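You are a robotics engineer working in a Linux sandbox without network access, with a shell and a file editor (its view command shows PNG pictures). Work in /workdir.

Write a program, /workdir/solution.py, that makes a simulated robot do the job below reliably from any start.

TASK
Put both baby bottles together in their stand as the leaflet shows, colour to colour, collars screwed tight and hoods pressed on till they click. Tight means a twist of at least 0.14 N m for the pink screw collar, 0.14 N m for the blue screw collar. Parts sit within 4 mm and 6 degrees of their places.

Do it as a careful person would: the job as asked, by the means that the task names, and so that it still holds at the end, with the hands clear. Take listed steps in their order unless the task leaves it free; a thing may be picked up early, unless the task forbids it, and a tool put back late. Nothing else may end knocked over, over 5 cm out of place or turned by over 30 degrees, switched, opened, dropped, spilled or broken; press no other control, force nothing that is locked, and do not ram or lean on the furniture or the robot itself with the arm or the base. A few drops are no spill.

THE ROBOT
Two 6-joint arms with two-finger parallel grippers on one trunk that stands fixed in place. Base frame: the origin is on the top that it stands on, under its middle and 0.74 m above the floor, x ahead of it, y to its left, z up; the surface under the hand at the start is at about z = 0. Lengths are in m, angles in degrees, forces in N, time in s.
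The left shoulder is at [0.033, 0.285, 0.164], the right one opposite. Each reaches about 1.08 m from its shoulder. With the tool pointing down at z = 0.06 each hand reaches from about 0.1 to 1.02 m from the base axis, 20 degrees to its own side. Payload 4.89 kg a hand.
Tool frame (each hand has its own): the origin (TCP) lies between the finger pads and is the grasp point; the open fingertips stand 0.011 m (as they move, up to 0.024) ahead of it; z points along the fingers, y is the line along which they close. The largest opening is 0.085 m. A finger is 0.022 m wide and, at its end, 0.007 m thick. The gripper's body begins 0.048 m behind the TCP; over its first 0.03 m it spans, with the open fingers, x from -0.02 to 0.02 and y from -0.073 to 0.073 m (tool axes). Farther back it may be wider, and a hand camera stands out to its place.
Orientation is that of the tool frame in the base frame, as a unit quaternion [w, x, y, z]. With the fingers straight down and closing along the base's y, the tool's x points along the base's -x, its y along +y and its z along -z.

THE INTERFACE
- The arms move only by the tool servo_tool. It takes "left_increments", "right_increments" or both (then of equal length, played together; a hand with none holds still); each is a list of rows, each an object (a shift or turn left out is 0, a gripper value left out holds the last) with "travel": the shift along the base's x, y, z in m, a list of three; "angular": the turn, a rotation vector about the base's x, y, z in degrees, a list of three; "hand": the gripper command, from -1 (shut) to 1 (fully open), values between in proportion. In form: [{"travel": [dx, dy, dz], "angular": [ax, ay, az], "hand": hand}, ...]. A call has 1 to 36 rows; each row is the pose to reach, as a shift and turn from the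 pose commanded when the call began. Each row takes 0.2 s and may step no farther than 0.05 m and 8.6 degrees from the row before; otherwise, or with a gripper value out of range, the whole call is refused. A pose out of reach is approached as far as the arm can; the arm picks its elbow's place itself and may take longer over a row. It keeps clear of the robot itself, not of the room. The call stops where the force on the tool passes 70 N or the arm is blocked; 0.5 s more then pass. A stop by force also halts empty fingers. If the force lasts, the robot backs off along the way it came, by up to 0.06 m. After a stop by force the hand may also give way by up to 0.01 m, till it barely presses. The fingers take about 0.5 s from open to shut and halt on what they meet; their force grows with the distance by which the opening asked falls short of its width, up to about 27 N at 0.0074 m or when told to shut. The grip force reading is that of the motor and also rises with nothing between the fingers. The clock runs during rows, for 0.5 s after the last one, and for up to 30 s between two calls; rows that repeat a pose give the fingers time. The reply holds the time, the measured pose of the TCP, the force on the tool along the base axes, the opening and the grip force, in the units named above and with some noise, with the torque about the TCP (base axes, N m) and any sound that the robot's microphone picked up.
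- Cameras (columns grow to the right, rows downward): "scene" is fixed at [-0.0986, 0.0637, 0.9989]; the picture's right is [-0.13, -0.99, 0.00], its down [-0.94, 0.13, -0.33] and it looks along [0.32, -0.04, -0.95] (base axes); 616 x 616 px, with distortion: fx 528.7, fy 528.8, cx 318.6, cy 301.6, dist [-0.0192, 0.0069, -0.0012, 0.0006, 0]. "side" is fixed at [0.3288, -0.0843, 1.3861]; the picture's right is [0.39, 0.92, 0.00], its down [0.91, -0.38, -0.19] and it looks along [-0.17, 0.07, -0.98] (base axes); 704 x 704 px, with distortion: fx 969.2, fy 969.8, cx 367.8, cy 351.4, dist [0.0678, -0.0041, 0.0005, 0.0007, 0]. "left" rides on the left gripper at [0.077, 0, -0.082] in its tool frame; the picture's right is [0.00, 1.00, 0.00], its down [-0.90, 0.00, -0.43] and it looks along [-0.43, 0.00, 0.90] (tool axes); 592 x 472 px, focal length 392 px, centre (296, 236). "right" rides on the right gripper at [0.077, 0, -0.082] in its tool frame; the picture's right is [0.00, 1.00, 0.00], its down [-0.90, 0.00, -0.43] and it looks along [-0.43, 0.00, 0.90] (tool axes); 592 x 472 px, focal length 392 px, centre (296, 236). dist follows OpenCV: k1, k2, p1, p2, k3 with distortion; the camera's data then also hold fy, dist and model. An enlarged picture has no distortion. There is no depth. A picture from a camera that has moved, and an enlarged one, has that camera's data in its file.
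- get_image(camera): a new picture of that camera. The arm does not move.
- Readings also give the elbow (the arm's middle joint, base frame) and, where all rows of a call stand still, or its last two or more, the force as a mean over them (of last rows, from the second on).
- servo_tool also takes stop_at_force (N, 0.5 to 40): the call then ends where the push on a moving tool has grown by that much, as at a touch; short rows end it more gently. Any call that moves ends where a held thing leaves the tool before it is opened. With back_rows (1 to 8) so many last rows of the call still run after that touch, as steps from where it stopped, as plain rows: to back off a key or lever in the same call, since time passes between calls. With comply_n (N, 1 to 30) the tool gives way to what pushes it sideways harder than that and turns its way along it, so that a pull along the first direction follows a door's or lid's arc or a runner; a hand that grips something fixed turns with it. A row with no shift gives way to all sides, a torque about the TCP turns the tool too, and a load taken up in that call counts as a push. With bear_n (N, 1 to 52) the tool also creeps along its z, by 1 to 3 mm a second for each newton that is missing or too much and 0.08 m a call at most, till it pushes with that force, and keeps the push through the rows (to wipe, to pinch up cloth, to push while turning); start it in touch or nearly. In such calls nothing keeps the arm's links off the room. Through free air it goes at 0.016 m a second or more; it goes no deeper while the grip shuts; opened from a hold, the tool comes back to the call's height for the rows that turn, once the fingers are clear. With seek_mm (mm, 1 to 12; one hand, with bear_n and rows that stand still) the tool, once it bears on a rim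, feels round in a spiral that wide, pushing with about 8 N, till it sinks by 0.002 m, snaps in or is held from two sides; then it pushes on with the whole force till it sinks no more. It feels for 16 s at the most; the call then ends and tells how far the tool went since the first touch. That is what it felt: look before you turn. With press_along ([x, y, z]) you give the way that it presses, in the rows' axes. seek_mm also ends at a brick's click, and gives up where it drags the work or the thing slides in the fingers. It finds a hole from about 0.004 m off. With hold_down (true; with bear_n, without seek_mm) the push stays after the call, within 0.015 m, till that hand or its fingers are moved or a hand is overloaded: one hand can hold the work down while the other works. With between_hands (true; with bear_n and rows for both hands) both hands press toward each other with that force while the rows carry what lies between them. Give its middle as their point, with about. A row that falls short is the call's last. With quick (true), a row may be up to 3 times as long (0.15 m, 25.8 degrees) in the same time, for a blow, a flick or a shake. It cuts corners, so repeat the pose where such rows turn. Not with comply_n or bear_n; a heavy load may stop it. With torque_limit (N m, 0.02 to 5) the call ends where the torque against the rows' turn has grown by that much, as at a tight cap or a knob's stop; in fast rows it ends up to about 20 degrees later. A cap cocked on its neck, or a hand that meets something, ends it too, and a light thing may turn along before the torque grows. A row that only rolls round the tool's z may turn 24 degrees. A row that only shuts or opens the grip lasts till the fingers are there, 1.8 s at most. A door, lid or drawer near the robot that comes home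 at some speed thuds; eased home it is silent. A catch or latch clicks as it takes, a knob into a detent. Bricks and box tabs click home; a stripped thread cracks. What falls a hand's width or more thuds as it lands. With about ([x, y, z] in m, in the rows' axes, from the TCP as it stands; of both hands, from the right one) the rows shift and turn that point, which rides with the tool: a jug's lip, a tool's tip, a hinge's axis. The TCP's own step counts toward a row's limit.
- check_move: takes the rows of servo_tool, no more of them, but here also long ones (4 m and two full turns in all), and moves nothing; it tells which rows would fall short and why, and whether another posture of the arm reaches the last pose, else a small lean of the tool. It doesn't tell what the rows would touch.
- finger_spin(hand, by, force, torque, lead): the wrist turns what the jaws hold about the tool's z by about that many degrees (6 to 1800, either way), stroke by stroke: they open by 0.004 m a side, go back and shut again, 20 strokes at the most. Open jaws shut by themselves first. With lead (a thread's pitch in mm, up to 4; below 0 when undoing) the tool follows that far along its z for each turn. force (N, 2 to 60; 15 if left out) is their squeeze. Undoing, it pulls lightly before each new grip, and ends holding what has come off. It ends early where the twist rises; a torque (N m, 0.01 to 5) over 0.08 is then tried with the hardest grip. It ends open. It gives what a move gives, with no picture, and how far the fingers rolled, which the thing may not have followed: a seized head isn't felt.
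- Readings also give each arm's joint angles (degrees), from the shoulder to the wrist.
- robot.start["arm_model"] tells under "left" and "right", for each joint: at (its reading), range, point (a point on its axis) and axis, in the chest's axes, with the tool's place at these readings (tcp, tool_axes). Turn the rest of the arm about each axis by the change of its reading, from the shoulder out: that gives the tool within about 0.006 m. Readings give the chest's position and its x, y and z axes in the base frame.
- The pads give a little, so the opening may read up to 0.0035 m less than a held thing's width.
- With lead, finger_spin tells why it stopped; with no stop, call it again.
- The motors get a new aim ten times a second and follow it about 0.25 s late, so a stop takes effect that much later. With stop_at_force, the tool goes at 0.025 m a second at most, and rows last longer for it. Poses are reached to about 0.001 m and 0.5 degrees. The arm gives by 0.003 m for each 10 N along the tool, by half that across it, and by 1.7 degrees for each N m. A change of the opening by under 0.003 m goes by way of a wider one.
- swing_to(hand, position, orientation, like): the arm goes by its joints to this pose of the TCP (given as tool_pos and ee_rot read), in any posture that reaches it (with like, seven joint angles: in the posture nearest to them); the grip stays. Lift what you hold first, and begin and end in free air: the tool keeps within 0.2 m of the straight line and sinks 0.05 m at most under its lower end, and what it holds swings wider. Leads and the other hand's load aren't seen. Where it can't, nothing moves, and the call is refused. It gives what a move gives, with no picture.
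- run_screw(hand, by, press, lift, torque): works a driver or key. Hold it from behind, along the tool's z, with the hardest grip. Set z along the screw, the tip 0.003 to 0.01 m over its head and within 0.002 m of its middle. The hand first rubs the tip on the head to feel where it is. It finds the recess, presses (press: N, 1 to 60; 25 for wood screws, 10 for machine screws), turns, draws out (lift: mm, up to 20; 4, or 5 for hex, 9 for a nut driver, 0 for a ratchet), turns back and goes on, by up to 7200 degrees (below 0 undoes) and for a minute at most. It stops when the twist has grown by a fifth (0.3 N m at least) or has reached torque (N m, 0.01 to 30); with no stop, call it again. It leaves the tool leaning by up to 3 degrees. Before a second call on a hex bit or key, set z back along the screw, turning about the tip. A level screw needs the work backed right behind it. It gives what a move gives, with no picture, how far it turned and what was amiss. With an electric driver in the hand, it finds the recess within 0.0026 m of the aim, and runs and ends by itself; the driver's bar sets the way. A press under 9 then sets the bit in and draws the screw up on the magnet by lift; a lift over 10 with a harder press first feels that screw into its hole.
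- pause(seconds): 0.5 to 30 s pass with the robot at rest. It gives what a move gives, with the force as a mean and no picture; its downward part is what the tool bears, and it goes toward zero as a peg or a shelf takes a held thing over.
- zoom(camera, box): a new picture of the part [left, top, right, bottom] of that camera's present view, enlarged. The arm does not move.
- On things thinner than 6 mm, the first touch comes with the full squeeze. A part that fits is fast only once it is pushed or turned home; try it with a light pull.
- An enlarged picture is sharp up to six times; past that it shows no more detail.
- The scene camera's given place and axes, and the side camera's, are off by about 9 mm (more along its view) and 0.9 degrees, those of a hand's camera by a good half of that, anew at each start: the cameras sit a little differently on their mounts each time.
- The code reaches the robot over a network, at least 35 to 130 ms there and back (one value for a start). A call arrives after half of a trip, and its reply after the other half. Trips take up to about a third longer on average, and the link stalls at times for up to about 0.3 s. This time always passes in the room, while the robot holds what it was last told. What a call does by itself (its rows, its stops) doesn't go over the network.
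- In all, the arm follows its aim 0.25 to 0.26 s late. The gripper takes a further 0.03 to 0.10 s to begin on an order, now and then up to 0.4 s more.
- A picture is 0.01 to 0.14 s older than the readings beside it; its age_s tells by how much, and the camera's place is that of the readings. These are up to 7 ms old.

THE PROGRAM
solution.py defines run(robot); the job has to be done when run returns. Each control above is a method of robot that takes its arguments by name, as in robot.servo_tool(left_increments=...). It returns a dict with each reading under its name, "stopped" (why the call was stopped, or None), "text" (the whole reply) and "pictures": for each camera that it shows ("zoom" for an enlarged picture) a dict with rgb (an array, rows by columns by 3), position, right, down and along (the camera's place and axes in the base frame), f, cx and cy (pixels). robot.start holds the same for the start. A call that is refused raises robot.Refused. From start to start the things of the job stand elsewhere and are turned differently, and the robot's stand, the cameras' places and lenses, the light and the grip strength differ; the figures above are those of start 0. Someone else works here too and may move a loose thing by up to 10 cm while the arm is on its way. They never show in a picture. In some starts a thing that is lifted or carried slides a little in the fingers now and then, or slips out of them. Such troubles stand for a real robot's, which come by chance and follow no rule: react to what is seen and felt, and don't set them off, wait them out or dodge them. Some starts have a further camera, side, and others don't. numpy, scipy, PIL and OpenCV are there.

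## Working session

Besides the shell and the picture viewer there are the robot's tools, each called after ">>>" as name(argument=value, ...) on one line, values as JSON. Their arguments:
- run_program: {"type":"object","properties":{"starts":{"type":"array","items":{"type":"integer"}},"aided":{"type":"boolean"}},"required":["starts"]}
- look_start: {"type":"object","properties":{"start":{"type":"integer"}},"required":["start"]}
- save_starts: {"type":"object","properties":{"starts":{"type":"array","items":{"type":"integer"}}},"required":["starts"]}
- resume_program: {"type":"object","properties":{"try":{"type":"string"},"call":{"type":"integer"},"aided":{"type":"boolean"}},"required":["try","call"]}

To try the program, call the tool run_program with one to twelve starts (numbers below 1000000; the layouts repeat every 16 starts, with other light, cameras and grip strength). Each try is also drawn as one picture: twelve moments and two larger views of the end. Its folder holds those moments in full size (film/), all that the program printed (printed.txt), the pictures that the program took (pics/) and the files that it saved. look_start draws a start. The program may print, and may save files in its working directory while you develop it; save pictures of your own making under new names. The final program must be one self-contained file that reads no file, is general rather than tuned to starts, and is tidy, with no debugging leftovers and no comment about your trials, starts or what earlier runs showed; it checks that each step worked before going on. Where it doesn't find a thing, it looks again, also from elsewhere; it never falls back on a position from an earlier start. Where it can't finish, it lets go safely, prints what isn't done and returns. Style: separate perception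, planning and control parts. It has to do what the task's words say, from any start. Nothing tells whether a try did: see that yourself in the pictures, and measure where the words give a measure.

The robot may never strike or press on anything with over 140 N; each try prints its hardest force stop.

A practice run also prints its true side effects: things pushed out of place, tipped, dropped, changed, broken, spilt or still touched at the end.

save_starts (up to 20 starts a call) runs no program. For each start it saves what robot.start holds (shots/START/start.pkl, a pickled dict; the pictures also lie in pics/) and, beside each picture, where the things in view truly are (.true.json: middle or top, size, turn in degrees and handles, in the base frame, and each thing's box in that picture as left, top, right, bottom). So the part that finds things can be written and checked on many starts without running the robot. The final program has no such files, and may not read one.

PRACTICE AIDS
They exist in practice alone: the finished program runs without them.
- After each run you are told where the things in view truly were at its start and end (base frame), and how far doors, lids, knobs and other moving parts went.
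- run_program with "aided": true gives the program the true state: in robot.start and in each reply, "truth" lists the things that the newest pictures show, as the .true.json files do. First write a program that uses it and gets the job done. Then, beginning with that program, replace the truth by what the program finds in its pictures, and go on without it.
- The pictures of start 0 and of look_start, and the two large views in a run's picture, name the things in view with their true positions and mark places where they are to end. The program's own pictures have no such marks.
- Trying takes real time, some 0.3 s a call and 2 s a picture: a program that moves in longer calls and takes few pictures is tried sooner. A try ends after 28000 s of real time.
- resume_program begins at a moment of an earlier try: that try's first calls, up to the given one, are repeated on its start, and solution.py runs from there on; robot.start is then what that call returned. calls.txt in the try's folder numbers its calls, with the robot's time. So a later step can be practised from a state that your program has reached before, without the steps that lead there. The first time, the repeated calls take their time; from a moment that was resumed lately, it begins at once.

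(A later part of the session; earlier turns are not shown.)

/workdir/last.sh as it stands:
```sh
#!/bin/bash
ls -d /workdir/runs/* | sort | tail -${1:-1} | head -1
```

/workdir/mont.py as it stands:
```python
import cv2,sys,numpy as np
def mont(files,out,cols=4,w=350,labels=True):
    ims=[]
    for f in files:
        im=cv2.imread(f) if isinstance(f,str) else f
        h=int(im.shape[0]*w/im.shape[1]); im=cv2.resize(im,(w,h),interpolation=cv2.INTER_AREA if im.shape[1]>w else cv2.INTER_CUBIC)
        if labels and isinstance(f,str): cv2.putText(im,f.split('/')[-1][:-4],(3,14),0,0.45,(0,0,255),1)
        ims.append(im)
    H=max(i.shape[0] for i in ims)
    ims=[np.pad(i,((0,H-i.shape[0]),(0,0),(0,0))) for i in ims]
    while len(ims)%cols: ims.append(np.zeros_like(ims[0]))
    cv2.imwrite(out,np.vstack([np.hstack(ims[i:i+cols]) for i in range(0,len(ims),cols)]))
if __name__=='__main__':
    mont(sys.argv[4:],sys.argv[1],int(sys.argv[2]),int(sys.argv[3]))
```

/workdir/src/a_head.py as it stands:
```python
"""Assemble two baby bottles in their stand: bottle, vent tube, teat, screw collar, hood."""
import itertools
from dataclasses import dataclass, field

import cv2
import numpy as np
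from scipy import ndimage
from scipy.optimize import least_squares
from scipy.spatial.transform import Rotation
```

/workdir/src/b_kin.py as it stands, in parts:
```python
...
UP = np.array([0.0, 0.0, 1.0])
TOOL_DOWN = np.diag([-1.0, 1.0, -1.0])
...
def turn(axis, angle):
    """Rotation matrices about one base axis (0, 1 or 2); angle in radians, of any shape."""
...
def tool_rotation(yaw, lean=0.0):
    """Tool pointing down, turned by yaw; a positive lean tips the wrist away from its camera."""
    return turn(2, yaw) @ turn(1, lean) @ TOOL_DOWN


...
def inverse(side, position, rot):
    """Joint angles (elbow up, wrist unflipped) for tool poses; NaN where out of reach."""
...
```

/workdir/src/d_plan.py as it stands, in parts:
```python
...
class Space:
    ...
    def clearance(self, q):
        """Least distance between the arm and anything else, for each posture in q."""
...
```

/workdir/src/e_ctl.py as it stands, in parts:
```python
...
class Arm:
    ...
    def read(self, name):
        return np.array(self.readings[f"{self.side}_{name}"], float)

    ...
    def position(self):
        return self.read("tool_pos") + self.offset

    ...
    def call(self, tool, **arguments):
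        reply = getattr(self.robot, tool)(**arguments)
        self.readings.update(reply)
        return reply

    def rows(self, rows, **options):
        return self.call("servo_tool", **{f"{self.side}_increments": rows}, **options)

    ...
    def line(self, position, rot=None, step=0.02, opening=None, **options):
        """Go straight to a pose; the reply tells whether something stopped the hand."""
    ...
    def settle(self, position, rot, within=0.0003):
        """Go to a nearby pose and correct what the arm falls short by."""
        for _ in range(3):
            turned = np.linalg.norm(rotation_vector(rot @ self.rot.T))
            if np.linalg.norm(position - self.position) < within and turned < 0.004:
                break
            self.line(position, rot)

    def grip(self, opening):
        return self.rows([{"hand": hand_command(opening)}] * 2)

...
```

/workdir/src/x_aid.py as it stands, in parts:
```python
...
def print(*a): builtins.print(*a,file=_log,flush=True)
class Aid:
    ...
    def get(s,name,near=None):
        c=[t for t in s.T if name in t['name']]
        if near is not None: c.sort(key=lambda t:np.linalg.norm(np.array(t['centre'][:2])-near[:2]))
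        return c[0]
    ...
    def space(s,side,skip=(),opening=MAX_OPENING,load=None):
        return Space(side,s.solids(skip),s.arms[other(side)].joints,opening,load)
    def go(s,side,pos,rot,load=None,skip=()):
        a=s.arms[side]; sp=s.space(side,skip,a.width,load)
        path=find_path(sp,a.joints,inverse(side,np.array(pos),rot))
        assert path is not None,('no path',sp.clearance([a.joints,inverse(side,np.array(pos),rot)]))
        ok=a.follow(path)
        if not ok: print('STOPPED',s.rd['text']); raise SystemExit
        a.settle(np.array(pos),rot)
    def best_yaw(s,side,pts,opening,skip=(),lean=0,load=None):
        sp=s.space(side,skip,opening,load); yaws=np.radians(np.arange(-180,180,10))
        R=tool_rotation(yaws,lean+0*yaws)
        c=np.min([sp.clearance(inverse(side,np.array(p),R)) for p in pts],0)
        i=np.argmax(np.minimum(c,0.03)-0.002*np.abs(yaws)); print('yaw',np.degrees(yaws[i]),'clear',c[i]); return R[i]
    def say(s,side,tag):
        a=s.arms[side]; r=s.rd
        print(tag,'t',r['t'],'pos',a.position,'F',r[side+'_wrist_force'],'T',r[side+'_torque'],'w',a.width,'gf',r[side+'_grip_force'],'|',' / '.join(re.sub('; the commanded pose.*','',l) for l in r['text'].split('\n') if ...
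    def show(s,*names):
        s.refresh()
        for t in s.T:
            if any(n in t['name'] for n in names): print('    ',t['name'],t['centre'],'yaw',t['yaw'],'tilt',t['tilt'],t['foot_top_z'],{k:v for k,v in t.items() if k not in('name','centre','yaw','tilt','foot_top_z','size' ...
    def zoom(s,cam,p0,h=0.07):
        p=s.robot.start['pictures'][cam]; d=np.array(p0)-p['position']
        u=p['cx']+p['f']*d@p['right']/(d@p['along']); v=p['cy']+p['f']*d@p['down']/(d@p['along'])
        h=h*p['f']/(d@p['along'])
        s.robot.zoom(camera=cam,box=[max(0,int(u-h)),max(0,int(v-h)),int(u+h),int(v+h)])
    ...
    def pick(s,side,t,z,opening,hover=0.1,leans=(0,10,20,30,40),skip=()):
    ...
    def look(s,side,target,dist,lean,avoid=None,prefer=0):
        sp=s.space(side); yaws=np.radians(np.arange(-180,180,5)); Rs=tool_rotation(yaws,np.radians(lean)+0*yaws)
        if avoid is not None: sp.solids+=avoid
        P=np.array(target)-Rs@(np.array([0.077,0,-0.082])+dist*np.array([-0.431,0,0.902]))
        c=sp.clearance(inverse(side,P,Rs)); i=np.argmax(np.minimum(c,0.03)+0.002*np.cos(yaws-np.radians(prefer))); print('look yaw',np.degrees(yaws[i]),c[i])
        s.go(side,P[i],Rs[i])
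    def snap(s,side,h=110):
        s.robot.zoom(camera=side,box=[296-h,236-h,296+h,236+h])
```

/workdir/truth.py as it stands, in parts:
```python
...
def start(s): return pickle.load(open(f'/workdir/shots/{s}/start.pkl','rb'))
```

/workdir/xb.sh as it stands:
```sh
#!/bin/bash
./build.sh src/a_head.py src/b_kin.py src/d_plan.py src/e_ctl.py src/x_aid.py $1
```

```bash
cd /workdir; d=$(./last.sh); echo $d; cut -c1-200 $d/log.txt | grep -v "0.268, 0.283\|0.024, 0.238";  python3 mont.py view/m.png 4 390 $(ls $d/pics/*zoom.png | sort | tail -n 8 ); tail -1 $d/calls.txt
```

```text
/workdir/runs/008_start14
pick bottle teat lean 40.0 yaw -119.99999999999999 clear 0.00021211616254686663
at t 98.3 pos [0.1746 0.2648 0.026 ] F [-0.3, 0.2, -0.1] T [0.02, -0.03, -0.03] w 0.0654 gf 0.1 | 
grip t 99.5 pos [0.1747 0.2642 0.027 ] F [-3.0, -0.2, 3.7] T [-0.02, -0.02, -0.02] w 0.0336 gf 22.8 | 
lifted t 101.9 pos [0.175  0.2653 0.1748] F [0.6, 0.3, 0.2] T [0.01, 0.0, 0.01] w 0.0336 gf 22.8 | 
     bottle teat [0.175, 0.266, 0.171] yaw -96.0 tilt 0 [0.148, 0.195] {}
look yaw 110.0 0.044694881127349956
yaw 10.0 clear 0.03294715157853477
over t 121.6 pos [ 0.2133 -0.0607  0.1799] F [-0.8, -0.3, -1.0] T [-0.04, 0.01, 0.02] w 0.0336 gf 22.7 | 
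touch t 123.8 pos [ 0.2135 -0.0607  0.1623] F [-0.2, 0.4, -0.4] T [0.01, -0.02, -0.03] w 0.0336 gf 23.3 | stopped in row 7 (left hand): the force on the tool changed by as much as was asked
     blue baby bottle [0.213, -0.061, 0.071] yaw -106.0 tilt 0 [0.01, 0.132] {}
     green vent tube [0.213, -0.06, 0.106] yaw -146.0 tilt 0 [0.064, 0.148] {}
     bottle teat [0.214, -0.061, 0.159] yaw 33.0 tilt 2 [0.134, 0.183] {}
push t 125.4 pos [ 0.2131 -0.0613  0.1612] F [-0.1, -0.4, -0.1] T [0.0, -0.03, 0.01] w 0.0336 gf 22.7 | stopped in row 4 (left hand): the force on the tool changed by as much as was asked
     blue baby bottle [0.213, -0.061, 0.071] yaw -106.0 tilt 0 [0.01, 0.132] {}
     bottle teat [0.213, -0.061, 0.157] yaw 33.0 tilt 0 [0.134, 0.181] {}
     blue baby bottle [0.213, -0.061, 0.071] yaw -106.0 tilt 0 [0.01, 0.132] {}
     bottle teat [0.213, -0.061, 0.158] yaw 33.0 tilt 0 [0.134, 0.181] {}
pick blue screw collar lean 20.0 yaw 110.0 clear 0.02047205279020431
at t 155.2 pos [ 0.0677 -0.2404  0.0255] F [-0.5, 0.9, 0.3] T [-0.02, -0.02, 0.0] w 0.0798 gf 0.1 | 
grip t 156.4 pos [ 0.0672 -0.2396  0.0254] F [-0.2, -0.5, 0.2] T [-0.03, 0.02, 0.0] w 0.0563 gf 22.8 | 
lifted t 158.8 pos [ 0.0675 -0.2414  0.1763] F [-0.2, 0.0, 0.4] T [0.01, 0.01, -0.02] w 0.0563 gf 23.1 | 
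     blue screw collar [0.068, -0.242, 0.164] yaw -68.0 tilt 0 [0.15, 0.177] {}
look yaw -90.0 0.053764158775396476
yaw 0.0 clear 0.042585250529279126
over t 177.5 pos [ 0.2133 -0.0598  0.1852] F [-0.7, 0.0, 0.9] T [-0.04, 0.04, 0.03] w 0.0563 gf 22.3 | 
touch t 180.9 pos [ 0.2132 -0.0609  0.153 ] F [-0.9, -1.0, 0.9] T [-0.11, 0.01, 0.0] w 0.0563 gf 22.5 | stopped in row 13 (right hand): the force on the tool changed by as much as was asked
     blue baby bottle [0.213, -0.061, 0.071] yaw -106.0 tilt 0 [0.01, 0.132] {}
     bottle teat [0.214, -0.061, 0.158] yaw 33.0 tilt 0 [0.134, 0.181] {}
     blue screw collar [0.213, -0.061, 0.14] yaw -178.0 tilt 0 [0.127, 0.154] {}
push t 182.3 pos [ 0.2134 -0.0608  0.1529] F [-0.3, -0.4, 0.0] T [-0.07, 0.03, 0.01] w 0.0563 gf 23.0 | stopped in row 3 (right hand): the force on the tool changed by as much as was asked
     blue baby bottle [0.213, -0.061, 0.071] yaw -106.0 tilt 0 [0.01, 0.132] {}
     blue screw collar [0.213, -0.061, 0.14] yaw -178.0 tilt 0 [0.127, 0.154] {}
     blue baby bottle [0.213, -0.06, 0.071] yaw -106.0 tilt 0 [0.01, 0.132] {}
     blue screw collar [0.213, -0.06, 0.14] yaw -178.0 tilt 0 [0.127, 0.153] {}
152 185.2 s zoom
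```

View /workdir/view/m.png

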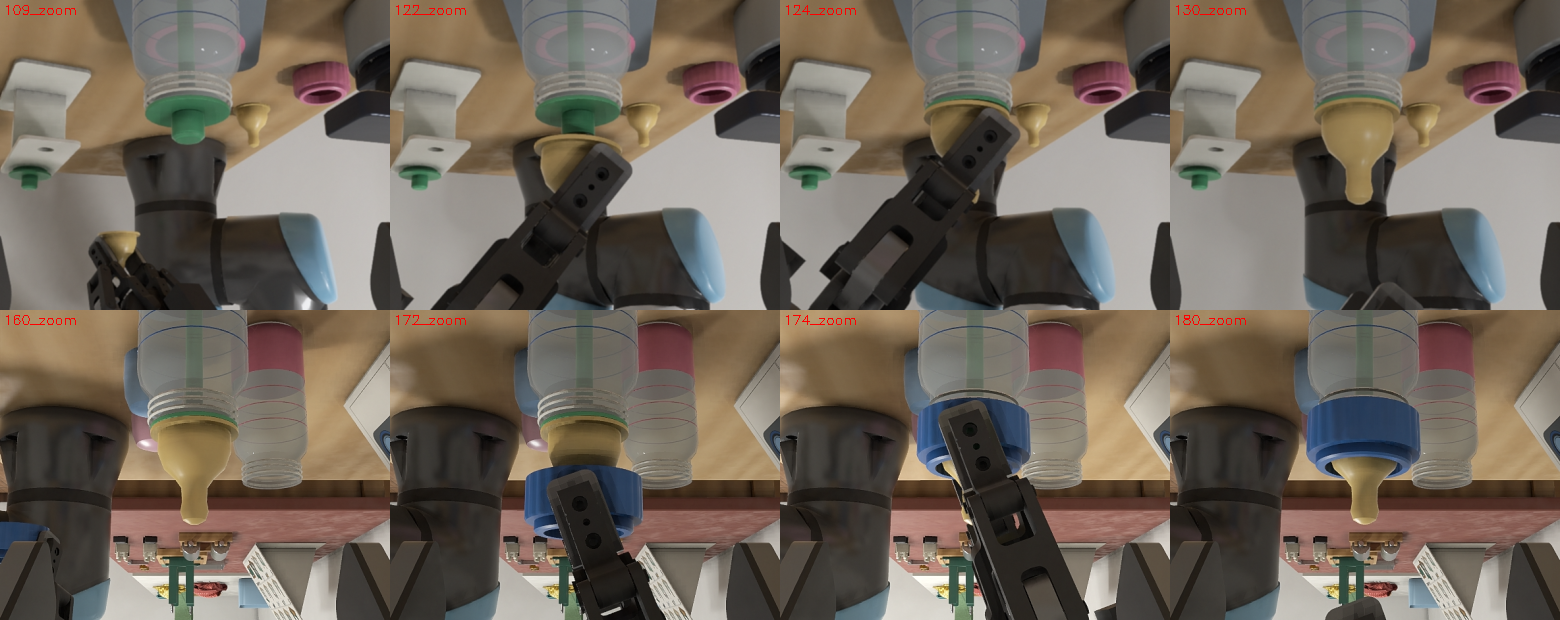

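```bash
cd /workdir; cat > src/x4.py <<'E'
def run(robot):
    robot.start.update(robot.pause(seconds=0.5)); robot.start['truth']=[]
    A=Aid(robot); L,R=A.arms['left'],A.arms['right']
    w=np.array([*A.get('blue baby')['centre'][:2],0])
    rot=tool_rotation(np.radians(0))
    R.line(w+0.24*UP,rot); R.line(w+0.152*UP,rot); R.settle(w+0.152*UP,rot); R.grip(0); A.say('right','grip'); A.show('blue baby','blue screw')
    for k in range(3):
        R.line(R.position,turn(2,np.radians(-30))@R.rot); A.say('right','twist'); A.show('blue baby','blue screw')
    R.grip(0.066); R.line(R.position,rot); R.grip(0)
    for n in (3,6,10):
        R.line(R.position,turn(2,np.radians(-30))@R.rot,bear_n=n); A.say('right',f'bear {n}'); A.show('blue baby','blue screw','stand'); A.snap('left')
    R.grip(0.066); R.line(R.position,rot)
    r=R.call('finger_spin',hand='right',by=360,force=15,torque=0.2,lead=3); A.say('right','spin'); A.show('blue baby','blue screw','stand'); A.snap('left')
E
./xb.sh src/x4.py
```

```text
(no output)
```

>>> resume_program(try="008_start14", call=152, aided=true)

```text
start 14: the program ran to its end; ended at 243 s after 24 calls; force stops 0; side effects: none; picture: runs/009_start14/film.png
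truly, at the start (base frame, m): bottle stand middle [0.189, -0.008, 0.018], turned -67.0 degrees; pink baby bottle middle [0.272, -0.205, 0.061], turned -127.0 degrees; green vent tube middle [0.268, 0.283, 0.058], turned -96.0 degrees; bottle teat middle [0.024, 0.238, 0.024], turned -95.0 degrees; blue baby bottle middle [0.132, 0.178, 0.061], turned -90.0 degrees; green vent tube middle [0.26, 0.207, 0.058], turned -96.0 degrees; bottle teat middle [0.175, 0.265, 0.024], turned -96.0 degrees; pink screw collar middle [0.001, 0.126, 0.013], turned -63.0 degrees; pink bottle hood middle [0.175, -0.339, 0.026], turned -72.0 degrees; blue screw collar middle [0.068, -0.24, 0.013], turned -69.0 degrees; blue bottle hood middle [0.179, -0.243, 0.026], turned -90.0 degrees; leaflet middle [0.47, -0.126, 0.133], turned -92.0 degrees; draining rack middle [0.264, 0.245, 0.039], turned -96.0 degrees
truly, at the end (base frame, m): bottle stand middle [0.189, -0.008, 0.018], turned -67.0 degrees; pink baby bottle middle [0.272, -0.205, 0.061], turned -127.0 degrees; green vent tube middle [0.268, 0.283, 0.058], turned -96.0 degrees; bottle teat middle [0.024, 0.238, 0.024], turned -95.0 degrees; blue baby bottle middle [0.213, -0.061, 0.071], turned -152.0 degrees; green vent tube middle [0.213, -0.061, 0.106], turned 167.0 degrees; bottle teat middle [0.213, -0.061, 0.158], turned -13.0 degrees; pink screw collar middle [0.001, 0.126, 0.013], turned -63.0 degrees; pink bottle hood middle [0.175, -0.339, 0.026], turned -72.0 degrees; blue screw collar middle [0.213, -0.061, 0.139], turned 0.0 degrees; blue bottle hood middle [0.179, -0.243, 0.026], turned -90.0 degrees; draining rack middle [0.264, 0.245, 0.039], turned -96.0 degrees; leaflet middle [0.47, -0.126, 0.133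], turned -92.0 degrees
```

```bash
cd /workdir; d=$(./last.sh); echo $d; cut -c1-420 $d/log.txt | grep -v "0.268, 0.283\|0.024, 0.238"; tail -1 $d/calls.txt
```

```text
/workdir/runs/009_start14
grip t 193.4 pos [ 0.2127 -0.0604  0.1531] F [0.1, -1.0, 3.4] T [-0.04, -0.01, 0.01] w 0.0565 gf 22.4 | 
     blue baby bottle [0.213, -0.06, 0.071] yaw -106.0 tilt 0 [0.01, 0.132] {}
     blue screw collar [0.213, -0.06, 0.14] yaw -179.0 tilt 0 [0.127, 0.153] {}
twist t 195.2 pos [ 0.2122 -0.06    0.1528] F [-0.5, -0.6, 2.4] T [-0.01, -0.01, 0.02] w 0.0565 gf 23.1 | 
     blue baby bottle [0.212, -0.06, 0.071] yaw -120.0 tilt 0 [0.01, 0.132] {}
     blue screw collar [0.212, -0.06, 0.14] yaw 151.0 tilt 0 [0.127, 0.153] {}
twist t 197.1 pos [ 0.2126 -0.0603  0.1525] F [-0.8, 0.2, 3.5] T [-0.02, -0.03, 0.0] w 0.0565 gf 22.9 | 
     blue baby bottle [0.213, -0.06, 0.071] yaw -125.0 tilt 0 [0.01, 0.132] {}
     blue screw collar [0.213, -0.06, 0.14] yaw 121.0 tilt 0 [0.127, 0.153] {}
twist t 198.8 pos [ 0.2117 -0.0592  0.1528] F [-0.5, -1.4, 0.2] T [-0.13, 0.01, 0.02] w 0.0565 gf 22.6 | 
     blue baby bottle [0.212, -0.06, 0.071] yaw -152.0 tilt 0 [0.01, 0.132] {}
     blue screw collar [0.212, -0.059, 0.14] yaw 91.0 tilt 0 [0.127, 0.153] {}
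bear 3 t 206.9 pos [ 0.2127 -0.0598  0.1522] F [0.1, 0.3, 2.7] T [-0.03, 0.01, 0.01] w 0.0566 gf 22.6 | 
     bottle stand [0.189, -0.008, 0.018] yaw -67.0 tilt 0 [0.0, 0.036] {}
     blue baby bottle [0.213, -0.06, 0.071] yaw -161.0 tilt 0 [0.01, 0.132] {}
     blue screw collar [0.213, -0.06, 0.14] yaw 61.0 tilt 0 [0.127, 0.153] {}
bear 6 t 208.8 pos [ 0.2125 -0.0597  0.1516] F [-0.6, -0.6, 5.9] T [-0.06, 0.05, 0.03] w 0.0566 gf 22.9 | 
     bottle stand [0.189, -0.008, 0.018] yaw -67.0 tilt 0 [0.0, 0.036] {}
     blue baby bottle [0.213, -0.06, 0.071] yaw -161.0 tilt 0 [0.01, 0.132] {}
     blue screw collar [0.213, -0.06, 0.139] yaw 31.0 tilt 0 [0.126, 0.152] {}
bear 10 t 210.7 pos [ 0.2126 -0.0598  0.1513] F [-0.8, -1.0, 7.9] T [-0.07, 0.05, 0.03] w 0.0566 gf 23.3 | 
     bottle stand [0.189, -0.008, 0.018] yaw -67.0 tilt 0 [0.0, 0.036] {}
     blue baby bottle [0.213, -0.06, 0.071] yaw -162.0 tilt 0 [0.01, 0.132] {}
     blue screw collar [0.213, -0.06, 0.139] yaw 1.0 tilt 0 [0.126, 0.152] {}
spin t 243.4 pos [ 0.2124 -0.0608  0.1473] F [0.4, 0.6, -0.1] T [0.0, -0.02, -0.01] w 0.0702 gf 0.1 | fingers rolled: 360.0 / strokes: 4
     bottle stand [0.189, -0.008, 0.018] yaw -67.0 tilt 0 [0.0, 0.036] {}
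     blue baby bottle [0.213, -0.061, 0.071] yaw -152.0 tilt 0 [0.01, 0.132] {}
     blue screw collar [0.213, -0.061, 0.139] yaw 0.0 tilt 0 [0.126, 0.152] {}
176 243.4 s zoom
```

```bash
cd /workdir; cat > src/x5.py <<'E'
def run(robot):
    robot.start.update(robot.pause(seconds=0.5)); robot.start['truth']=[]
    A=Aid(robot); L,R=A.arms['left'],A.arms['right']
    w=np.array([*A.get('blue baby')['centre'][:2],0])
    R.grip(0.075); R.line(w+0.152*UP,TOOL_DOWN)
    skip=[A.get('blue baby'),A.get('vent',w),A.get('teat',w),A.get('blue screw')]
    sp=A.space('left',skip,0.085); yaws=np.radians(np.arange(-180,180,5)); best=[]
    for lean in (-80,-70,-60,-50,50,60,70,80,88):
        for z in (0.06,0.07,0.08,0.09):
            Rs=tool_rotation(yaws,np.radians(lean)+0*yaws); p=w+z*UP
            c=np.min([sp.clearance(inverse('left',p-d*Rs[:,:,2],Rs))+d*0.05 for d in (0,0.03,0.07)],0); i=np.argmax(c)
            best.append((c[i],lean,z,np.degrees(yaws[i])))
    best.sort(reverse=True); print(np.array(best[:8]))
    c,lean,z,yaw=best[0]; rot=tool_rotation(np.radians(yaw),np.radians(lean)); p=w+z*UP
    A.go('left',p-0.07*rot[:,2],rot); L.line(p,rot); L.settle(p,rot); A.say('left','at'); L.grip(0); A.say('left','hold'); A.zoom('scene',w+0.12*UP,0.2)
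    turned=0
    for stroke in range(10):
        R.grip(0.068); R.line(np.array([*w[:2],R.position[2]]),tool_rotation(np.radians(40))); R.grip(0); A.say('right','grip'); A.show('blue baby','blue screw')
        T=[]
        for k in range(8):
            r=R.line(R.position-0.00012*UP,turn(2,np.radians(-10))@R.rot)
            T.append(r['right_torque'][2]); 
            if r['stopped'] or 'sound' in r['text'] or 'left_' in r['text'] and any(not l.startswith(('left','right','chest','t:')) for l in r['text'].split('\n')): A.say('right','!')
        print('torques',T,'F',R.read('wrist_force'))
E
./xb.sh src/x5.py
```

```text
(no output)
```

>>> resume_program(try="009_start14", call=176, aided=true)

```text
start 14: the program crashed; ended at 268 s after 14 calls; force stops 0; side effects: feed bottle blue is still touched; picture: runs/010_start14/film.png
truly, at the start (base frame, m): bottle stand middle [0.189, -0.008, 0.018], turned -67.0 degrees; pink baby bottle middle [0.272, -0.205, 0.061], turned -127.0 degrees; green vent tube middle [0.268, 0.283, 0.058], turned -96.0 degrees; bottle teat middle [0.024, 0.238, 0.024], turned -95.0 degrees; blue baby bottle middle [0.132, 0.178, 0.061], turned -90.0 degrees; green vent tube middle [0.26, 0.207, 0.058], turned -96.0 degrees; bottle teat middle [0.175, 0.265, 0.024], turned -96.0 degrees; pink screw collar middle [0.001, 0.126, 0.013], turned -63.0 degrees; pink bottle hood middle [0.175, -0.339, 0.026], turned -72.0 degrees; blue screw collar middle [0.068, -0.24, 0.013], turned -69.0 degrees; blue bottle hood middle [0.179, -0.243, 0.026], turned -90.0 degrees; leaflet middle [0.47, -0.126, 0.133], turned -92.0 degrees; draining rack middle [0.264, 0.245, 0.039], turned -96.0 degrees
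truly, at the end (base frame, m): bottle stand middle [0.189, -0.008, 0.018], turned -67.0 degrees; pink baby bottle middle [0.272, -0.205, 0.061], turned -127.0 degrees; green vent tube middle [0.268, 0.283, 0.058], turned -96.0 degrees; bottle teat middle [0.024, 0.238, 0.024], turned -95.0 degrees; blue baby bottle middle [0.212, -0.061, 0.071], turned -115.0 degrees; green vent tube middle [0.212, -0.061, 0.106], turned -156.0 degrees; bottle teat middle [0.213, -0.061, 0.158], turned 24.0 degrees; pink screw collar middle [0.001, 0.126, 0.013], turned -63.0 degrees; pink bottle hood middle [0.175, -0.339, 0.026], turned -72.0 degrees; blue screw collar middle [0.213, -0.061, 0.139], turned 0.0 degrees; blue bottle hood middle [0.179, -0.243, 0.026], turned -90.0 degrees; leaflet middle [0.47, -0.126, 0.133], turned -92.0 degrees; draining rack middle [0.264, 0.245, 0.039], turned -96.0 degrees
Traceback (most recent call last):
  File "solution.py", line 468, in run
    A.go('left',p-0.07*rot[:,2],rot); L.line(p,rot); L.settle(p,rot); A.say('left','at'); L.grip(0); A.say('left','hold'); A.zoom('scene',w+0.12*UP,0.2)
                                                                                                                           ~~~~~~^^^^^^^^^^^^^^^^^^^^^^^
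  File "solution.py", line 426, in zoom
    p=s.robot.start['pictures'][cam]; d=np.array(p0)-p['position']
      ~~~~~~~~~~~~~~~~~~~~~~~~~^^^^^
KeyError: 'scene'
```

```bash
cd /workdir; d=$(./last.sh); echo $d; cut -c1-260 $d/log.txt | head -70; tail -1 $d/calls.txt
```

```text
/workdir/runs/010_start14
[[   0.009    88.        0.09     45.    ]
 [   0.0073   88.        0.08     45.    ]
 [   0.0068  -50.        0.06   -180.    ]
 [   0.0062  -80.        0.09   -140.    ]
 [   0.0058  -80.        0.08   -140.    ]
 [   0.0054   80.        0.06     45.    ]
 [   0.0052  -60.        0.08   -170.    ]
 [   0.005   -60.        0.06   -160.    ]]
at t 265.8 pos [ 0.2123 -0.0609  0.0899] F [0.2, 0.5, -0.3] T [-0.02, -0.03, -0.02] w 0.0649 gf 0.0 | 
hold t 267.5 pos [ 0.2125 -0.0608  0.09  ] F [-1.0, 0.0, 0.9] T [0.04, -0.02, 0.01] w 0.0569 gf 22.9 | 
190 267.5 s servo_tool
```

```bash
cd /workdir; python3 - <<'E'
s=open('src/x5.py').read()
i=s.index("    R.grip(0.075)"); j=s.index("    turned=0")
open('src/x6.py','w').write(s[:i]+"    robot.get_image(camera='scene')\n"+s[j:])
s=open('src/x_aid.py').read()
s=s.replace("p=s.robot.start['pictures'][cam];","p=s.robot.get_image(camera=cam)['pictures'][cam];")
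open('src/x_aid.py','w').write(s)
E
./xb.sh src/x6.py
```

```text
(no output)
```

>>> resume_program(try="010_start14", call=190, aided=true)

```text
start 14: the program ran to its end; ended at 424 s after 113 calls; force stops 0; side effects: feed bottle blue is still touched; feed collar blue is still touched; picture: runs/011_start14/film.png
truly, at the start (base frame, m): bottle stand middle [0.189, -0.008, 0.018], turned -67.0 degrees; pink baby bottle middle [0.272, -0.205, 0.061], turned -127.0 degrees; green vent tube middle [0.268, 0.283, 0.058], turned -96.0 degrees; bottle teat middle [0.024, 0.238, 0.024], turned -95.0 degrees; blue baby bottle middle [0.132, 0.178, 0.061], turned -90.0 degrees; green vent tube middle [0.26, 0.207, 0.058], turned -96.0 degrees; bottle teat middle [0.175, 0.265, 0.024], turned -96.0 degrees; pink screw collar middle [0.001, 0.126, 0.013], turned -63.0 degrees; pink bottle hood middle [0.175, -0.339, 0.026], turned -72.0 degrees; blue screw collar middle [0.068, -0.24, 0.013], turned -69.0 degrees; blue bottle hood middle [0.179, -0.243, 0.026], turned -90.0 degrees; leaflet middle [0.47, -0.126, 0.133], turned -92.0 degrees; draining rack middle [0.264, 0.245, 0.039], turned -96.0 degrees
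truly, at the end (base frame, m): bottle stand middle [0.189, -0.008, 0.018], turned -67.0 degrees; pink baby bottle middle [0.272, -0.205, 0.061], turned -127.0 degrees; green vent tube middle [0.268, 0.283, 0.058], turned -96.0 degrees; bottle teat middle [0.024, 0.238, 0.024], turned -95.0 degrees; blue baby bottle middle [0.212, -0.061, 0.071], turned -123.0 degrees; green vent tube middle [0.212, -0.062, 0.106], turned -164.0 degrees; bottle teat middle [0.212, -0.062, 0.158], turned 16.0 degrees; pink screw collar middle [0.001, 0.126, 0.013], turned -63.0 degrees; pink bottle hood middle [0.175, -0.339, 0.026], turned -72.0 degrees; blue screw collar middle [0.212, -0.061, 0.132], turned 164.0 degrees; blue bottle hood middle [0.179, -0.243, 0.026], turned -90.0 degrees; leaflet middle [0.47, -0.126, 0.133], turned -92.0 degrees; draining rack middle [0.264, 0.245, 0.039], turned -96.0 degrees
```

```bash
cd /workdir; d=$(./last.sh); echo $d; cut -c1-260 $d/log.txt | head -70; tail -1 $d/calls.txt
```

```text
/workdir/runs/011_start14
grip t 273.1 pos [ 0.2127 -0.0609  0.1519] F [0.6, -2.3, 0.8] T [-0.01, -0.03, 0.04] w 0.0555 gf 22.8 | 
     blue baby bottle [0.212, -0.061, 0.071] yaw -115.0 tilt 0 [0.01, 0.132] {}
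     blue screw collar [0.212, -0.061, 0.138] yaw 0.0 tilt 0 [0.125, 0.151] {}
torques [0.05, 0.05, 0.04, 0.0, 0.04, 0.0, 0.0, 0.03] F [ 2.8 -2.1  2.1]
grip t 289.6 pos [ 0.2115 -0.0612  0.1514] F [2.5, -0.7, -0.4] T [0.01, -0.03, 0.03] w 0.0561 gf 22.7 | 
     blue baby bottle [0.212, -0.061, 0.071] yaw -115.0 tilt 0 [0.01, 0.132] {}
     blue screw collar [0.212, -0.061, 0.138] yaw -79.0 tilt 0 [0.125, 0.151] {}
torques [0.0, 0.04, 0.05, 0.01, 0.0, 0.01, 0.04, 0.02] F [0.9 0.2 2.2]
grip t 305.5 pos [ 0.2125 -0.0605  0.1502] F [0.1, -0.4, 1.4] T [-0.01, -0.04, 0.0] w 0.0557 gf 22.8 | 
     blue baby bottle [0.212, -0.061, 0.071] yaw -115.0 tilt 0 [0.01, 0.132] {}
     blue screw collar [0.212, -0.061, 0.137] yaw -159.0 tilt 0 [0.124, 0.15] {}
torques [0.0, 0.01, -0.01, 0.01, 0.02, 0.01, 0.03, -0.02] F [-1.  -1.1  0.3]
grip t 320.7 pos [ 0.2121 -0.0608  0.1493] F [1.5, -0.4, -0.3] T [0.04, -0.02, -0.02] w 0.0554 gf 22.6 | 
     blue baby bottle [0.212, -0.061, 0.071] yaw -115.0 tilt 0 [0.01, 0.132] {}
     blue screw collar [0.212, -0.061, 0.136] yaw 121.0 tilt 0 [0.123, 0.149] {}
torques [0.03, 0.06, 0.0, 0.0, 0.03, 0.0, 0.03, 0.01] F [-0.7  0.3  0.4]
grip t 336.4 pos [ 0.2122 -0.061   0.1485] F [0.2, -0.7, 0.3] T [0.01, -0.03, -0.01] w 0.0564 gf 23.0 | 
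     blue baby bottle [0.212, -0.061, 0.071] yaw -115.0 tilt 0 [0.01, 0.132] {}
     blue screw collar [0.213, -0.061, 0.135] yaw 41.0 tilt 0 [0.122, 0.148] {}
torques [0.01, -0.01, 0.04, 0.0, 0.03, 0.02, 0.0, 0.01] F [0.  1.1 0.3]
grip t 352.1 pos [ 0.212  -0.0609  0.1478] F [0.6, -0.2, 0.1] T [0.0, 0.03, -0.04] w 0.0555 gf 23.1 | 
     blue baby bottle [0.212, -0.061, 0.071] yaw -115.0 tilt 0 [0.01, 0.132] {}
     blue screw collar [0.212, -0.061, 0.134] yaw -39.0 tilt 0 [0.121, 0.147] {}
torques [-0.01, 0.02, 0.03, 0.01, 0.04, 0.03, 0.01, 0.04] F [0.5 0.2 0.2]
grip t 367.8 pos [ 0.2119 -0.0612  0.147 ] F [0.6, -0.2, 1.5] T [-0.04, 0.02, -0.02] w 0.0557 gf 23.3 | 
     blue baby bottle [0.212, -0.061, 0.071] yaw -116.0 tilt 0 [0.01, 0.132] {}
     blue screw collar [0.212, -0.061, 0.133] yaw -118.0 tilt 0 [0.12, 0.146] {}
torques [-0.02, 0.01, -0.03, 0.04, 0.08, 0.19, 0.18, 0.6] F [-1.3  2.6  1. ]
grip t 383.1 pos [ 0.2117 -0.0609  0.1466] F [1.0, -1.8, 0.4] T [0.01, 0.01, 0.0] w 0.0559 gf 22.7 | 
     blue baby bottle [0.213, -0.06, 0.071] yaw -119.0 tilt 0 [0.01, 0.132] {}
     blue screw collar [0.213, -0.06, 0.132] yaw 168.0 tilt 0 [0.119, 0.145] {}
torques [0.77, 0.65, 0.38, 0.72, 0.62, 0.43, 0.45, 0.67] F [-1.   1.   1.3]
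grip t 398.9 pos [ 0.2121 -0.0609  0.1453] F [0.4, -0.6, -0.4] T [0.0, -0.02, 0.0] w 0.0561 gf 22.8 | 
     blue baby bottle [0.212, -0.06, 0.071] yaw -121.0 tilt 0 [0.01, 0.132] {}
     blue screw collar [0.212, -0.061, 0.132] yaw 167.0 tilt 0 [0.119, 0.145] {}
torques [0.32, 0.78, 0.37, 0.06, 0.74, 0.5, 0.27, 0.63] F [-2.3  1.8  2.9]
grip t 414.6 pos [ 0.2117 -0.0611  0.1444] F [-0.1, 0.5, 0.5] T [-0.03, -0.03, -0.02] w 0.0558 gf 22.7 | 
     blue baby bottle [0.213, -0.06, 0.071] yaw -121.0 tilt 0 [0.01, 0.132] {}
     blue screw collar [0.213, -0.06, 0.132] yaw 166.0 tilt 0 [0.119, 0.145] {}
torques [0.4, 0.76, 0.5, 0.2, 0.74, 0.51, 0.36, 0.7] F [-0.4  2.4  1.5]
303 424.2 s servo_tool
```

```bash
cd /workdir; cat > src/x7.py <<'E'
def run(robot):
    robot.start.update(robot.pause(seconds=0.5)); robot.start['truth']=[]
    A=Aid(robot); L,R=A.arms['left'],A.arms['right']
    w=np.array([*A.get('blue baby')['centre'][:2],0])
    R.grip(0.08); R.line(R.position+0.1*UP); L.grip(0.085); L.line(L.position-0.08*L.rot[:,2]); A.show('blue baby','blue screw')
    A.go('right',[0.25,-0.25,0.3],TOOL_DOWN)
    A.look('left',w+0.15*UP,0.27,-48,prefer=-90); A.snap('left')
    t=A.get('blue bottle hood'); lean=A.pick('right',t,0.03,0.08,hover=0.15)
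    t=A.get('blue bottle hood')
    rot=A.best_yaw('right',[w+0.16*UP,w+0.22*UP],0.07,[t,A.get('blue baby'),A.get('vent',w),A.get('teat',w),A.get('blue screw')],lean)
    A.go('right',w+0.25*UP,rot,np.array([[0,0,0.005,0.03]]),[t]); robot.get_image(camera='right')
    R.line(w+0.19*UP,rot); R.settle(w+0.19*UP,rot); A.say('right','over'); robot.get_image(camera='right'); A.snap('left')
    R.line(w+0.15*UP,rot,step=0.003,stop_at_force=3); A.say('right','touch'); A.show('blue baby','blue bottle hood');A.snap('left')
    p=R.position
    for k in range(12):
        R.rows([{'travel':[0,0,-0.001]}]*2); A.say('right','push'); A.show('blue bottle hood')
        if 'click' in A.rd['text']: break
    A.snap('left')
    R.rows([{'travel':[0,0,0.004]}]*2); A.say('right','pull'); A.show('blue baby','blue bottle hood')
    R.line(p-0.01*UP,rot,step=0.003,stop_at_force=3)
    R.grip(0.08); R.line(R.position+0.08*UP); A.show('blue baby','blue screw','blue bottle hood'); robot.get_image(camera='right'); A.snap('left')
E
./xb.sh src/x7.py
```

```text
(no output)
```

>>> resume_program(try="011_start14", call=303, aided=true)

```text
start 14: the program ran to its end; ended at 492 s after 60 calls; force stops 0; side effects: none; picture: runs/012_start14/film.png
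truly, at the start (base frame, m): bottle stand middle [0.189, -0.008, 0.018], turned -67.0 degrees; pink baby bottle middle [0.272, -0.205, 0.061], turned -127.0 degrees; green vent tube middle [0.268, 0.283, 0.058], turned -96.0 degrees; bottle teat middle [0.024, 0.238, 0.024], turned -95.0 degrees; blue baby bottle middle [0.132, 0.178, 0.061], turned -90.0 degrees; green vent tube middle [0.26, 0.207, 0.058], turned -96.0 degrees; bottle teat middle [0.175, 0.265, 0.024], turned -96.0 degrees; pink screw collar middle [0.001, 0.126, 0.013], turned -63.0 degrees; pink bottle hood middle [0.175, -0.339, 0.026], turned -72.0 degrees; blue screw collar middle [0.068, -0.24, 0.013], turned -69.0 degrees; blue bottle hood middle [0.179, -0.243, 0.026], turned -90.0 degrees; leaflet middle [0.47, -0.126, 0.133], turned -92.0 degrees; draining rack middle [0.264, 0.245, 0.039], turned -96.0 degrees
truly, at the end (base frame, m): bottle stand middle [0.189, -0.008, 0.018], turned -67.0 degrees; pink baby bottle middle [0.272, -0.205, 0.061], turned -127.0 degrees; green vent tube middle [0.268, 0.283, 0.058], turned -96.0 degrees; bottle teat middle [0.024, 0.238, 0.024], turned -95.0 degrees; blue baby bottle middle [0.212, -0.062, 0.071], turned -122.0 degrees; green vent tube middle [0.212, -0.062, 0.106], turned -162.0 degrees; bottle teat middle [0.212, -0.062, 0.158], turned 18.0 degrees; pink screw collar middle [0.001, 0.126, 0.013], turned -63.0 degrees; pink bottle hood middle [0.175, -0.339, 0.026], turned -72.0 degrees; blue screw collar middle [0.212, -0.062, 0.132], turned 166.0 degrees; blue bottle hood middle [0.212, -0.062, 0.166], turned -150.0 degrees; draining rack middle [0.264, 0.245, 0.039], turned -96.0 degrees; leaflet middle [0.47, -0.126, 0.133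], turned -92.0 degrees
```

```bash
cd /workdir; d=$(./last.sh); echo $d; cut -c1-200 $d/log.txt | head -70; tail -1 $d/calls.txt; python3 mont.py view/m.png 4 390 $(ls $d/pics/*zoom.png | sort | tail -n 4 ) $(ls $d/pics/*right.png | sort | tail -n 4 )
```

```text
/workdir/runs/012_start14
     blue baby bottle [0.212, -0.061, 0.071] yaw -122.0 tilt 0 [0.01, 0.132] {}
     blue screw collar [0.212, -0.061, 0.132] yaw 166.0 tilt 0 [0.119, 0.145] {}
look yaw -90.0 0.053760858567757405
pick blue bottle hood lean 10.0 yaw 59.99999999999999 clear 0.01736235734159025
at t 457.6 pos [ 0.1779 -0.2429  0.0305] F [0.0, -0.6, 0.1] T [-0.01, 0.01, 0.02] w 0.0805 gf 0.1 | 
grip t 458.8 pos [ 0.178  -0.2429  0.0304] F [0.7, -0.8, 0.0] T [0.0, -0.01, -0.03] w 0.055 gf 22.9 | 
lifted t 461.2 pos [ 0.179  -0.2434  0.1794] F [-0.2, 1.3, 1.3] T [0.01, -0.01, 0.03] w 0.055 gf 22.8 | 
     blue bottle hood [0.179, -0.243, 0.175] yaw -90.0 tilt 1 [0.149, 0.201] {}
yaw 0.0 clear 0.040330412037367994
over t 471.6 pos [ 0.2116 -0.0611  0.1894] F [0.4, 0.6, 0.2] T [0.0, 0.0, 0.02] w 0.055 gf 22.9 | 
touch t 474.1 pos [ 0.2118 -0.0611  0.1703] F [0.4, -0.2, -0.3] T [0.08, -0.02, -0.03] w 0.055 gf 22.0 | heard: snap / stopped in row 9 (right hand): the force on the tool changed by as much as was as
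     blue baby bottle [0.212, -0.062, 0.071] yaw -122.0 tilt 0 [0.01, 0.132] {}
     blue bottle hood [0.212, -0.061, 0.166] yaw -150.0 tilt 0 [0.14, 0.191] {}
push t 475.3 pos [ 0.2119 -0.0616  0.1701] F [-1.1, 0.7, 2.5] T [0.21, 0.05, 0.0] w 0.055 gf 22.6 | 
     blue bottle hood [0.213, -0.062, 0.166] yaw -150.0 tilt 0 [0.14, 0.191] {}
push t 476.3 pos [ 0.212  -0.0614  0.1701] F [-0.7, 0.2, 5.5] T [0.08, 0.05, 0.0] w 0.055 gf 22.6 | 
     blue bottle hood [0.213, -0.061, 0.166] yaw -150.0 tilt 0 [0.14, 0.191] {}
push t 477.3 pos [ 0.2122 -0.0611  0.17  ] F [-1.8, 0.3, 8.3] T [0.06, 0.09, 0.0] w 0.055 gf 23.0 | 
     blue bottle hood [0.213, -0.061, 0.165] yaw -150.0 tilt 0 [0.14, 0.191] {}
push t 478.3 pos [ 0.2123 -0.0611  0.17  ] F [-0.1, 0.2, 9.0] T [0.08, 0.07, 0.01] w 0.055 gf 22.8 | 
     blue bottle hood [0.213, -0.061, 0.165] yaw -150.0 tilt 0 [0.14, 0.191] {}
push t 479.3 pos [ 0.212  -0.0612  0.1699] F [-1.0, -0.5, 10.4] T [0.06, 0.01, 0.0] w 0.055 gf 22.5 | 
     blue bottle hood [0.213, -0.061, 0.165] yaw -150.0 tilt 0 [0.14, 0.191] {}
push t 480.3 pos [ 0.212  -0.0611  0.1698] F [-0.2, -0.9, 13.3] T [0.04, 0.05, 0.01] w 0.055 gf 22.0 | 
     blue bottle hood [0.213, -0.061, 0.165] yaw -150.0 tilt 0 [0.14, 0.191] {}
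push t 481.3 pos [ 0.2124 -0.0614  0.1697] F [-0.9, -0.9, 16.1] T [-0.06, 0.03, -0.03] w 0.055 gf 23.5 | 
     blue bottle hood [0.213, -0.061, 0.165] yaw -150.0 tilt 0 [0.14, 0.191] {}
push t 482.3 pos [ 0.2124 -0.0613  0.1685] F [-1.5, -0.7, 17.4] T [-0.05, -0.02, 0.01] w 0.055 gf 22.5 | 
     blue bottle hood [0.213, -0.061, 0.165] yaw -150.0 tilt 0 [0.14, 0.191] {}
push t 483.3 pos [ 0.2125 -0.061   0.1676] F [-1.1, -1.0, 17.9] T [-0.04, -0.03, 0.01] w 0.055 gf 22.7 | 
     blue bottle hood [0.213, -0.061, 0.165] yaw -150.0 tilt 0 [0.14, 0.191] {}
push t 484.3 pos [ 0.212  -0.0607  0.1671] F [0.1, -1.2, 17.0] T [-0.07, -0.06, 0.02] w 0.055 gf 22.6 | 
     blue bottle hood [0.212, -0.061, 0.165] yaw -150.0 tilt 0 [0.14, 0.191] {}
push t 485.3 pos [ 0.2123 -0.0608  0.1666] F [0.6, -1.3, 17.2] T [-0.07, -0.02, -0.03] w 0.055 gf 22.7 | 
     blue bottle hood [0.213, -0.061, 0.165] yaw -150.0 tilt 0 [0.14, 0.191] {}
push t 486.3 pos [ 0.2125 -0.0608  0.1649] F [-1.2, -1.8, 18.6] T [-0.05, 0.04, -0.02] w 0.055 gf 22.7 | 
     blue bottle hood [0.213, -0.061, 0.165] yaw -150.0 tilt 0 [0.14, 0.191] {}
pull t 487.4 pos [ 0.2123 -0.0611  0.1651] F [-0.2, -0.1, 5.8] T [0.03, -0.04, 0.02] w 0.055 gf 23.0 | 
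     blue baby bottle [0.213, -0.061, 0.071] yaw -122.0 tilt 0 [0.01, 0.132] {}
     blue bottle hood [0.213, -0.061, 0.165] yaw -150.0 tilt 0 [0.14, 0.191] {}
     blue baby bottle [0.212, -0.062, 0.071] yaw -122.0 tilt 0 [0.01, 0.132] {}
     blue screw collar [0.212, -0.062, 0.132] yaw 166.0 tilt 0 [0.119, 0.145] {}
     blue bottle hood [0.212, -0.062, 0.166] yaw -150.0 tilt 0 [0.14, 0.191] {}
363 491.9 s zoom
```

View /workdir/view/m.png

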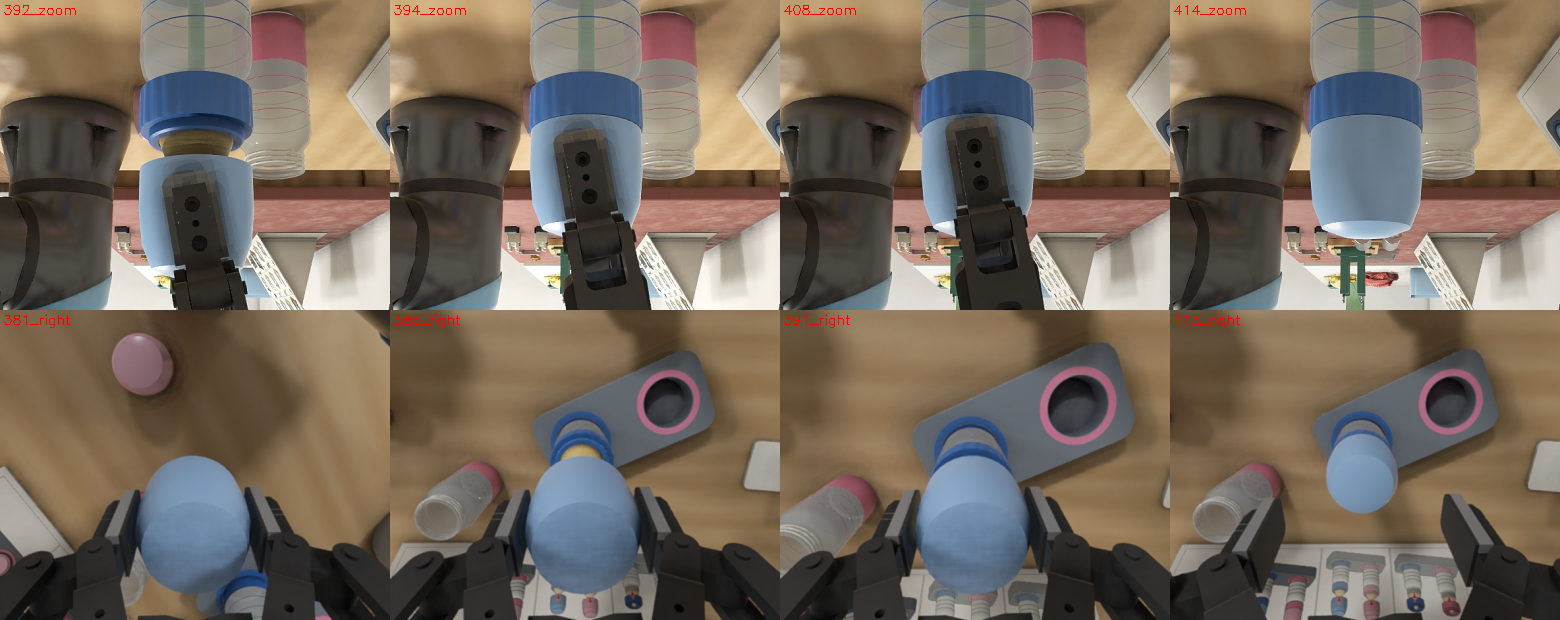

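>>> save_starts(starts=[16,17,18,19,20,21,22,23,24,25,26,27,28,29,30,31])

```text
shots/16: start.pkl, pics/000_scene.true.json, pics/000_right.true.json, pics/000_left.true.json, pics/000_side.true.json
shots/17: start.pkl, pics/000_scene.true.json, pics/000_right.true.json, pics/000_left.true.json, pics/000_side.true.json
shots/18: start.pkl, pics/000_scene.true.json, pics/000_right.true.json, pics/000_left.true.json, pics/000_side.true.json
shots/19: start.pkl, pics/000_scene.true.json, pics/000_right.true.json, pics/000_left.true.json, pics/000_side.true.json
shots/20: start.pkl, pics/000_scene.true.json, pics/000_right.true.json, pics/000_left.true.json, pics/000_side.true.json
shots/21: start.pkl, pics/000_scene.true.json, pics/000_right.true.json, pics/000_left.true.json, pics/000_side.true.json
shots/22: start.pkl, pics/000_scene.true.json, pics/000_right.true.json, pics/000_left.true.json, pics/000_side.true.json
shots/23: start.pkl, pics/000_scene.true.json, pics/000_right.true.json, pics/000_left.true.json, pics/000_side.true.json
shots/24: start.pkl, pics/000_scene.true.json, pics/000_right.true.json, pics/000_left.true.json, pics/000_side.true.json
shots/25: start.pkl, pics/000_scene.true.json, pics/000_right.true.json, pics/000_left.true.json, pics/000_side.true.json
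shots/26: start.pkl, pics/000_scene.true.json, pics/000_right.true.json, pics/000_left.true.json, pics/000_side.true.json
shots/27: start.pkl, pics/000_scene.true.json, pics/000_right.true.json, pics/000_left.true.json, pics/000_side.true.json
shots/28: start.pkl, pics/000_scene.true.json, pics/000_right.true.json, pics/000_left.true.json, pics/000_side.true.json
shots/29: start.pkl, pics/000_scene.true.json, pics/000_right.true.json, pics/000_left.true.json, pics/000_side.true.json
shots/30: start.pkl, pics/000_scene.true.json, pics/000_right.true.json, pics/000_left.true.json, pics/000_side.true.json
shots/31: start.pkl, pics/000_scene.true.json, pics/000_right.true.json, pics/000_left.true.json, pics/000_side.true.json
```

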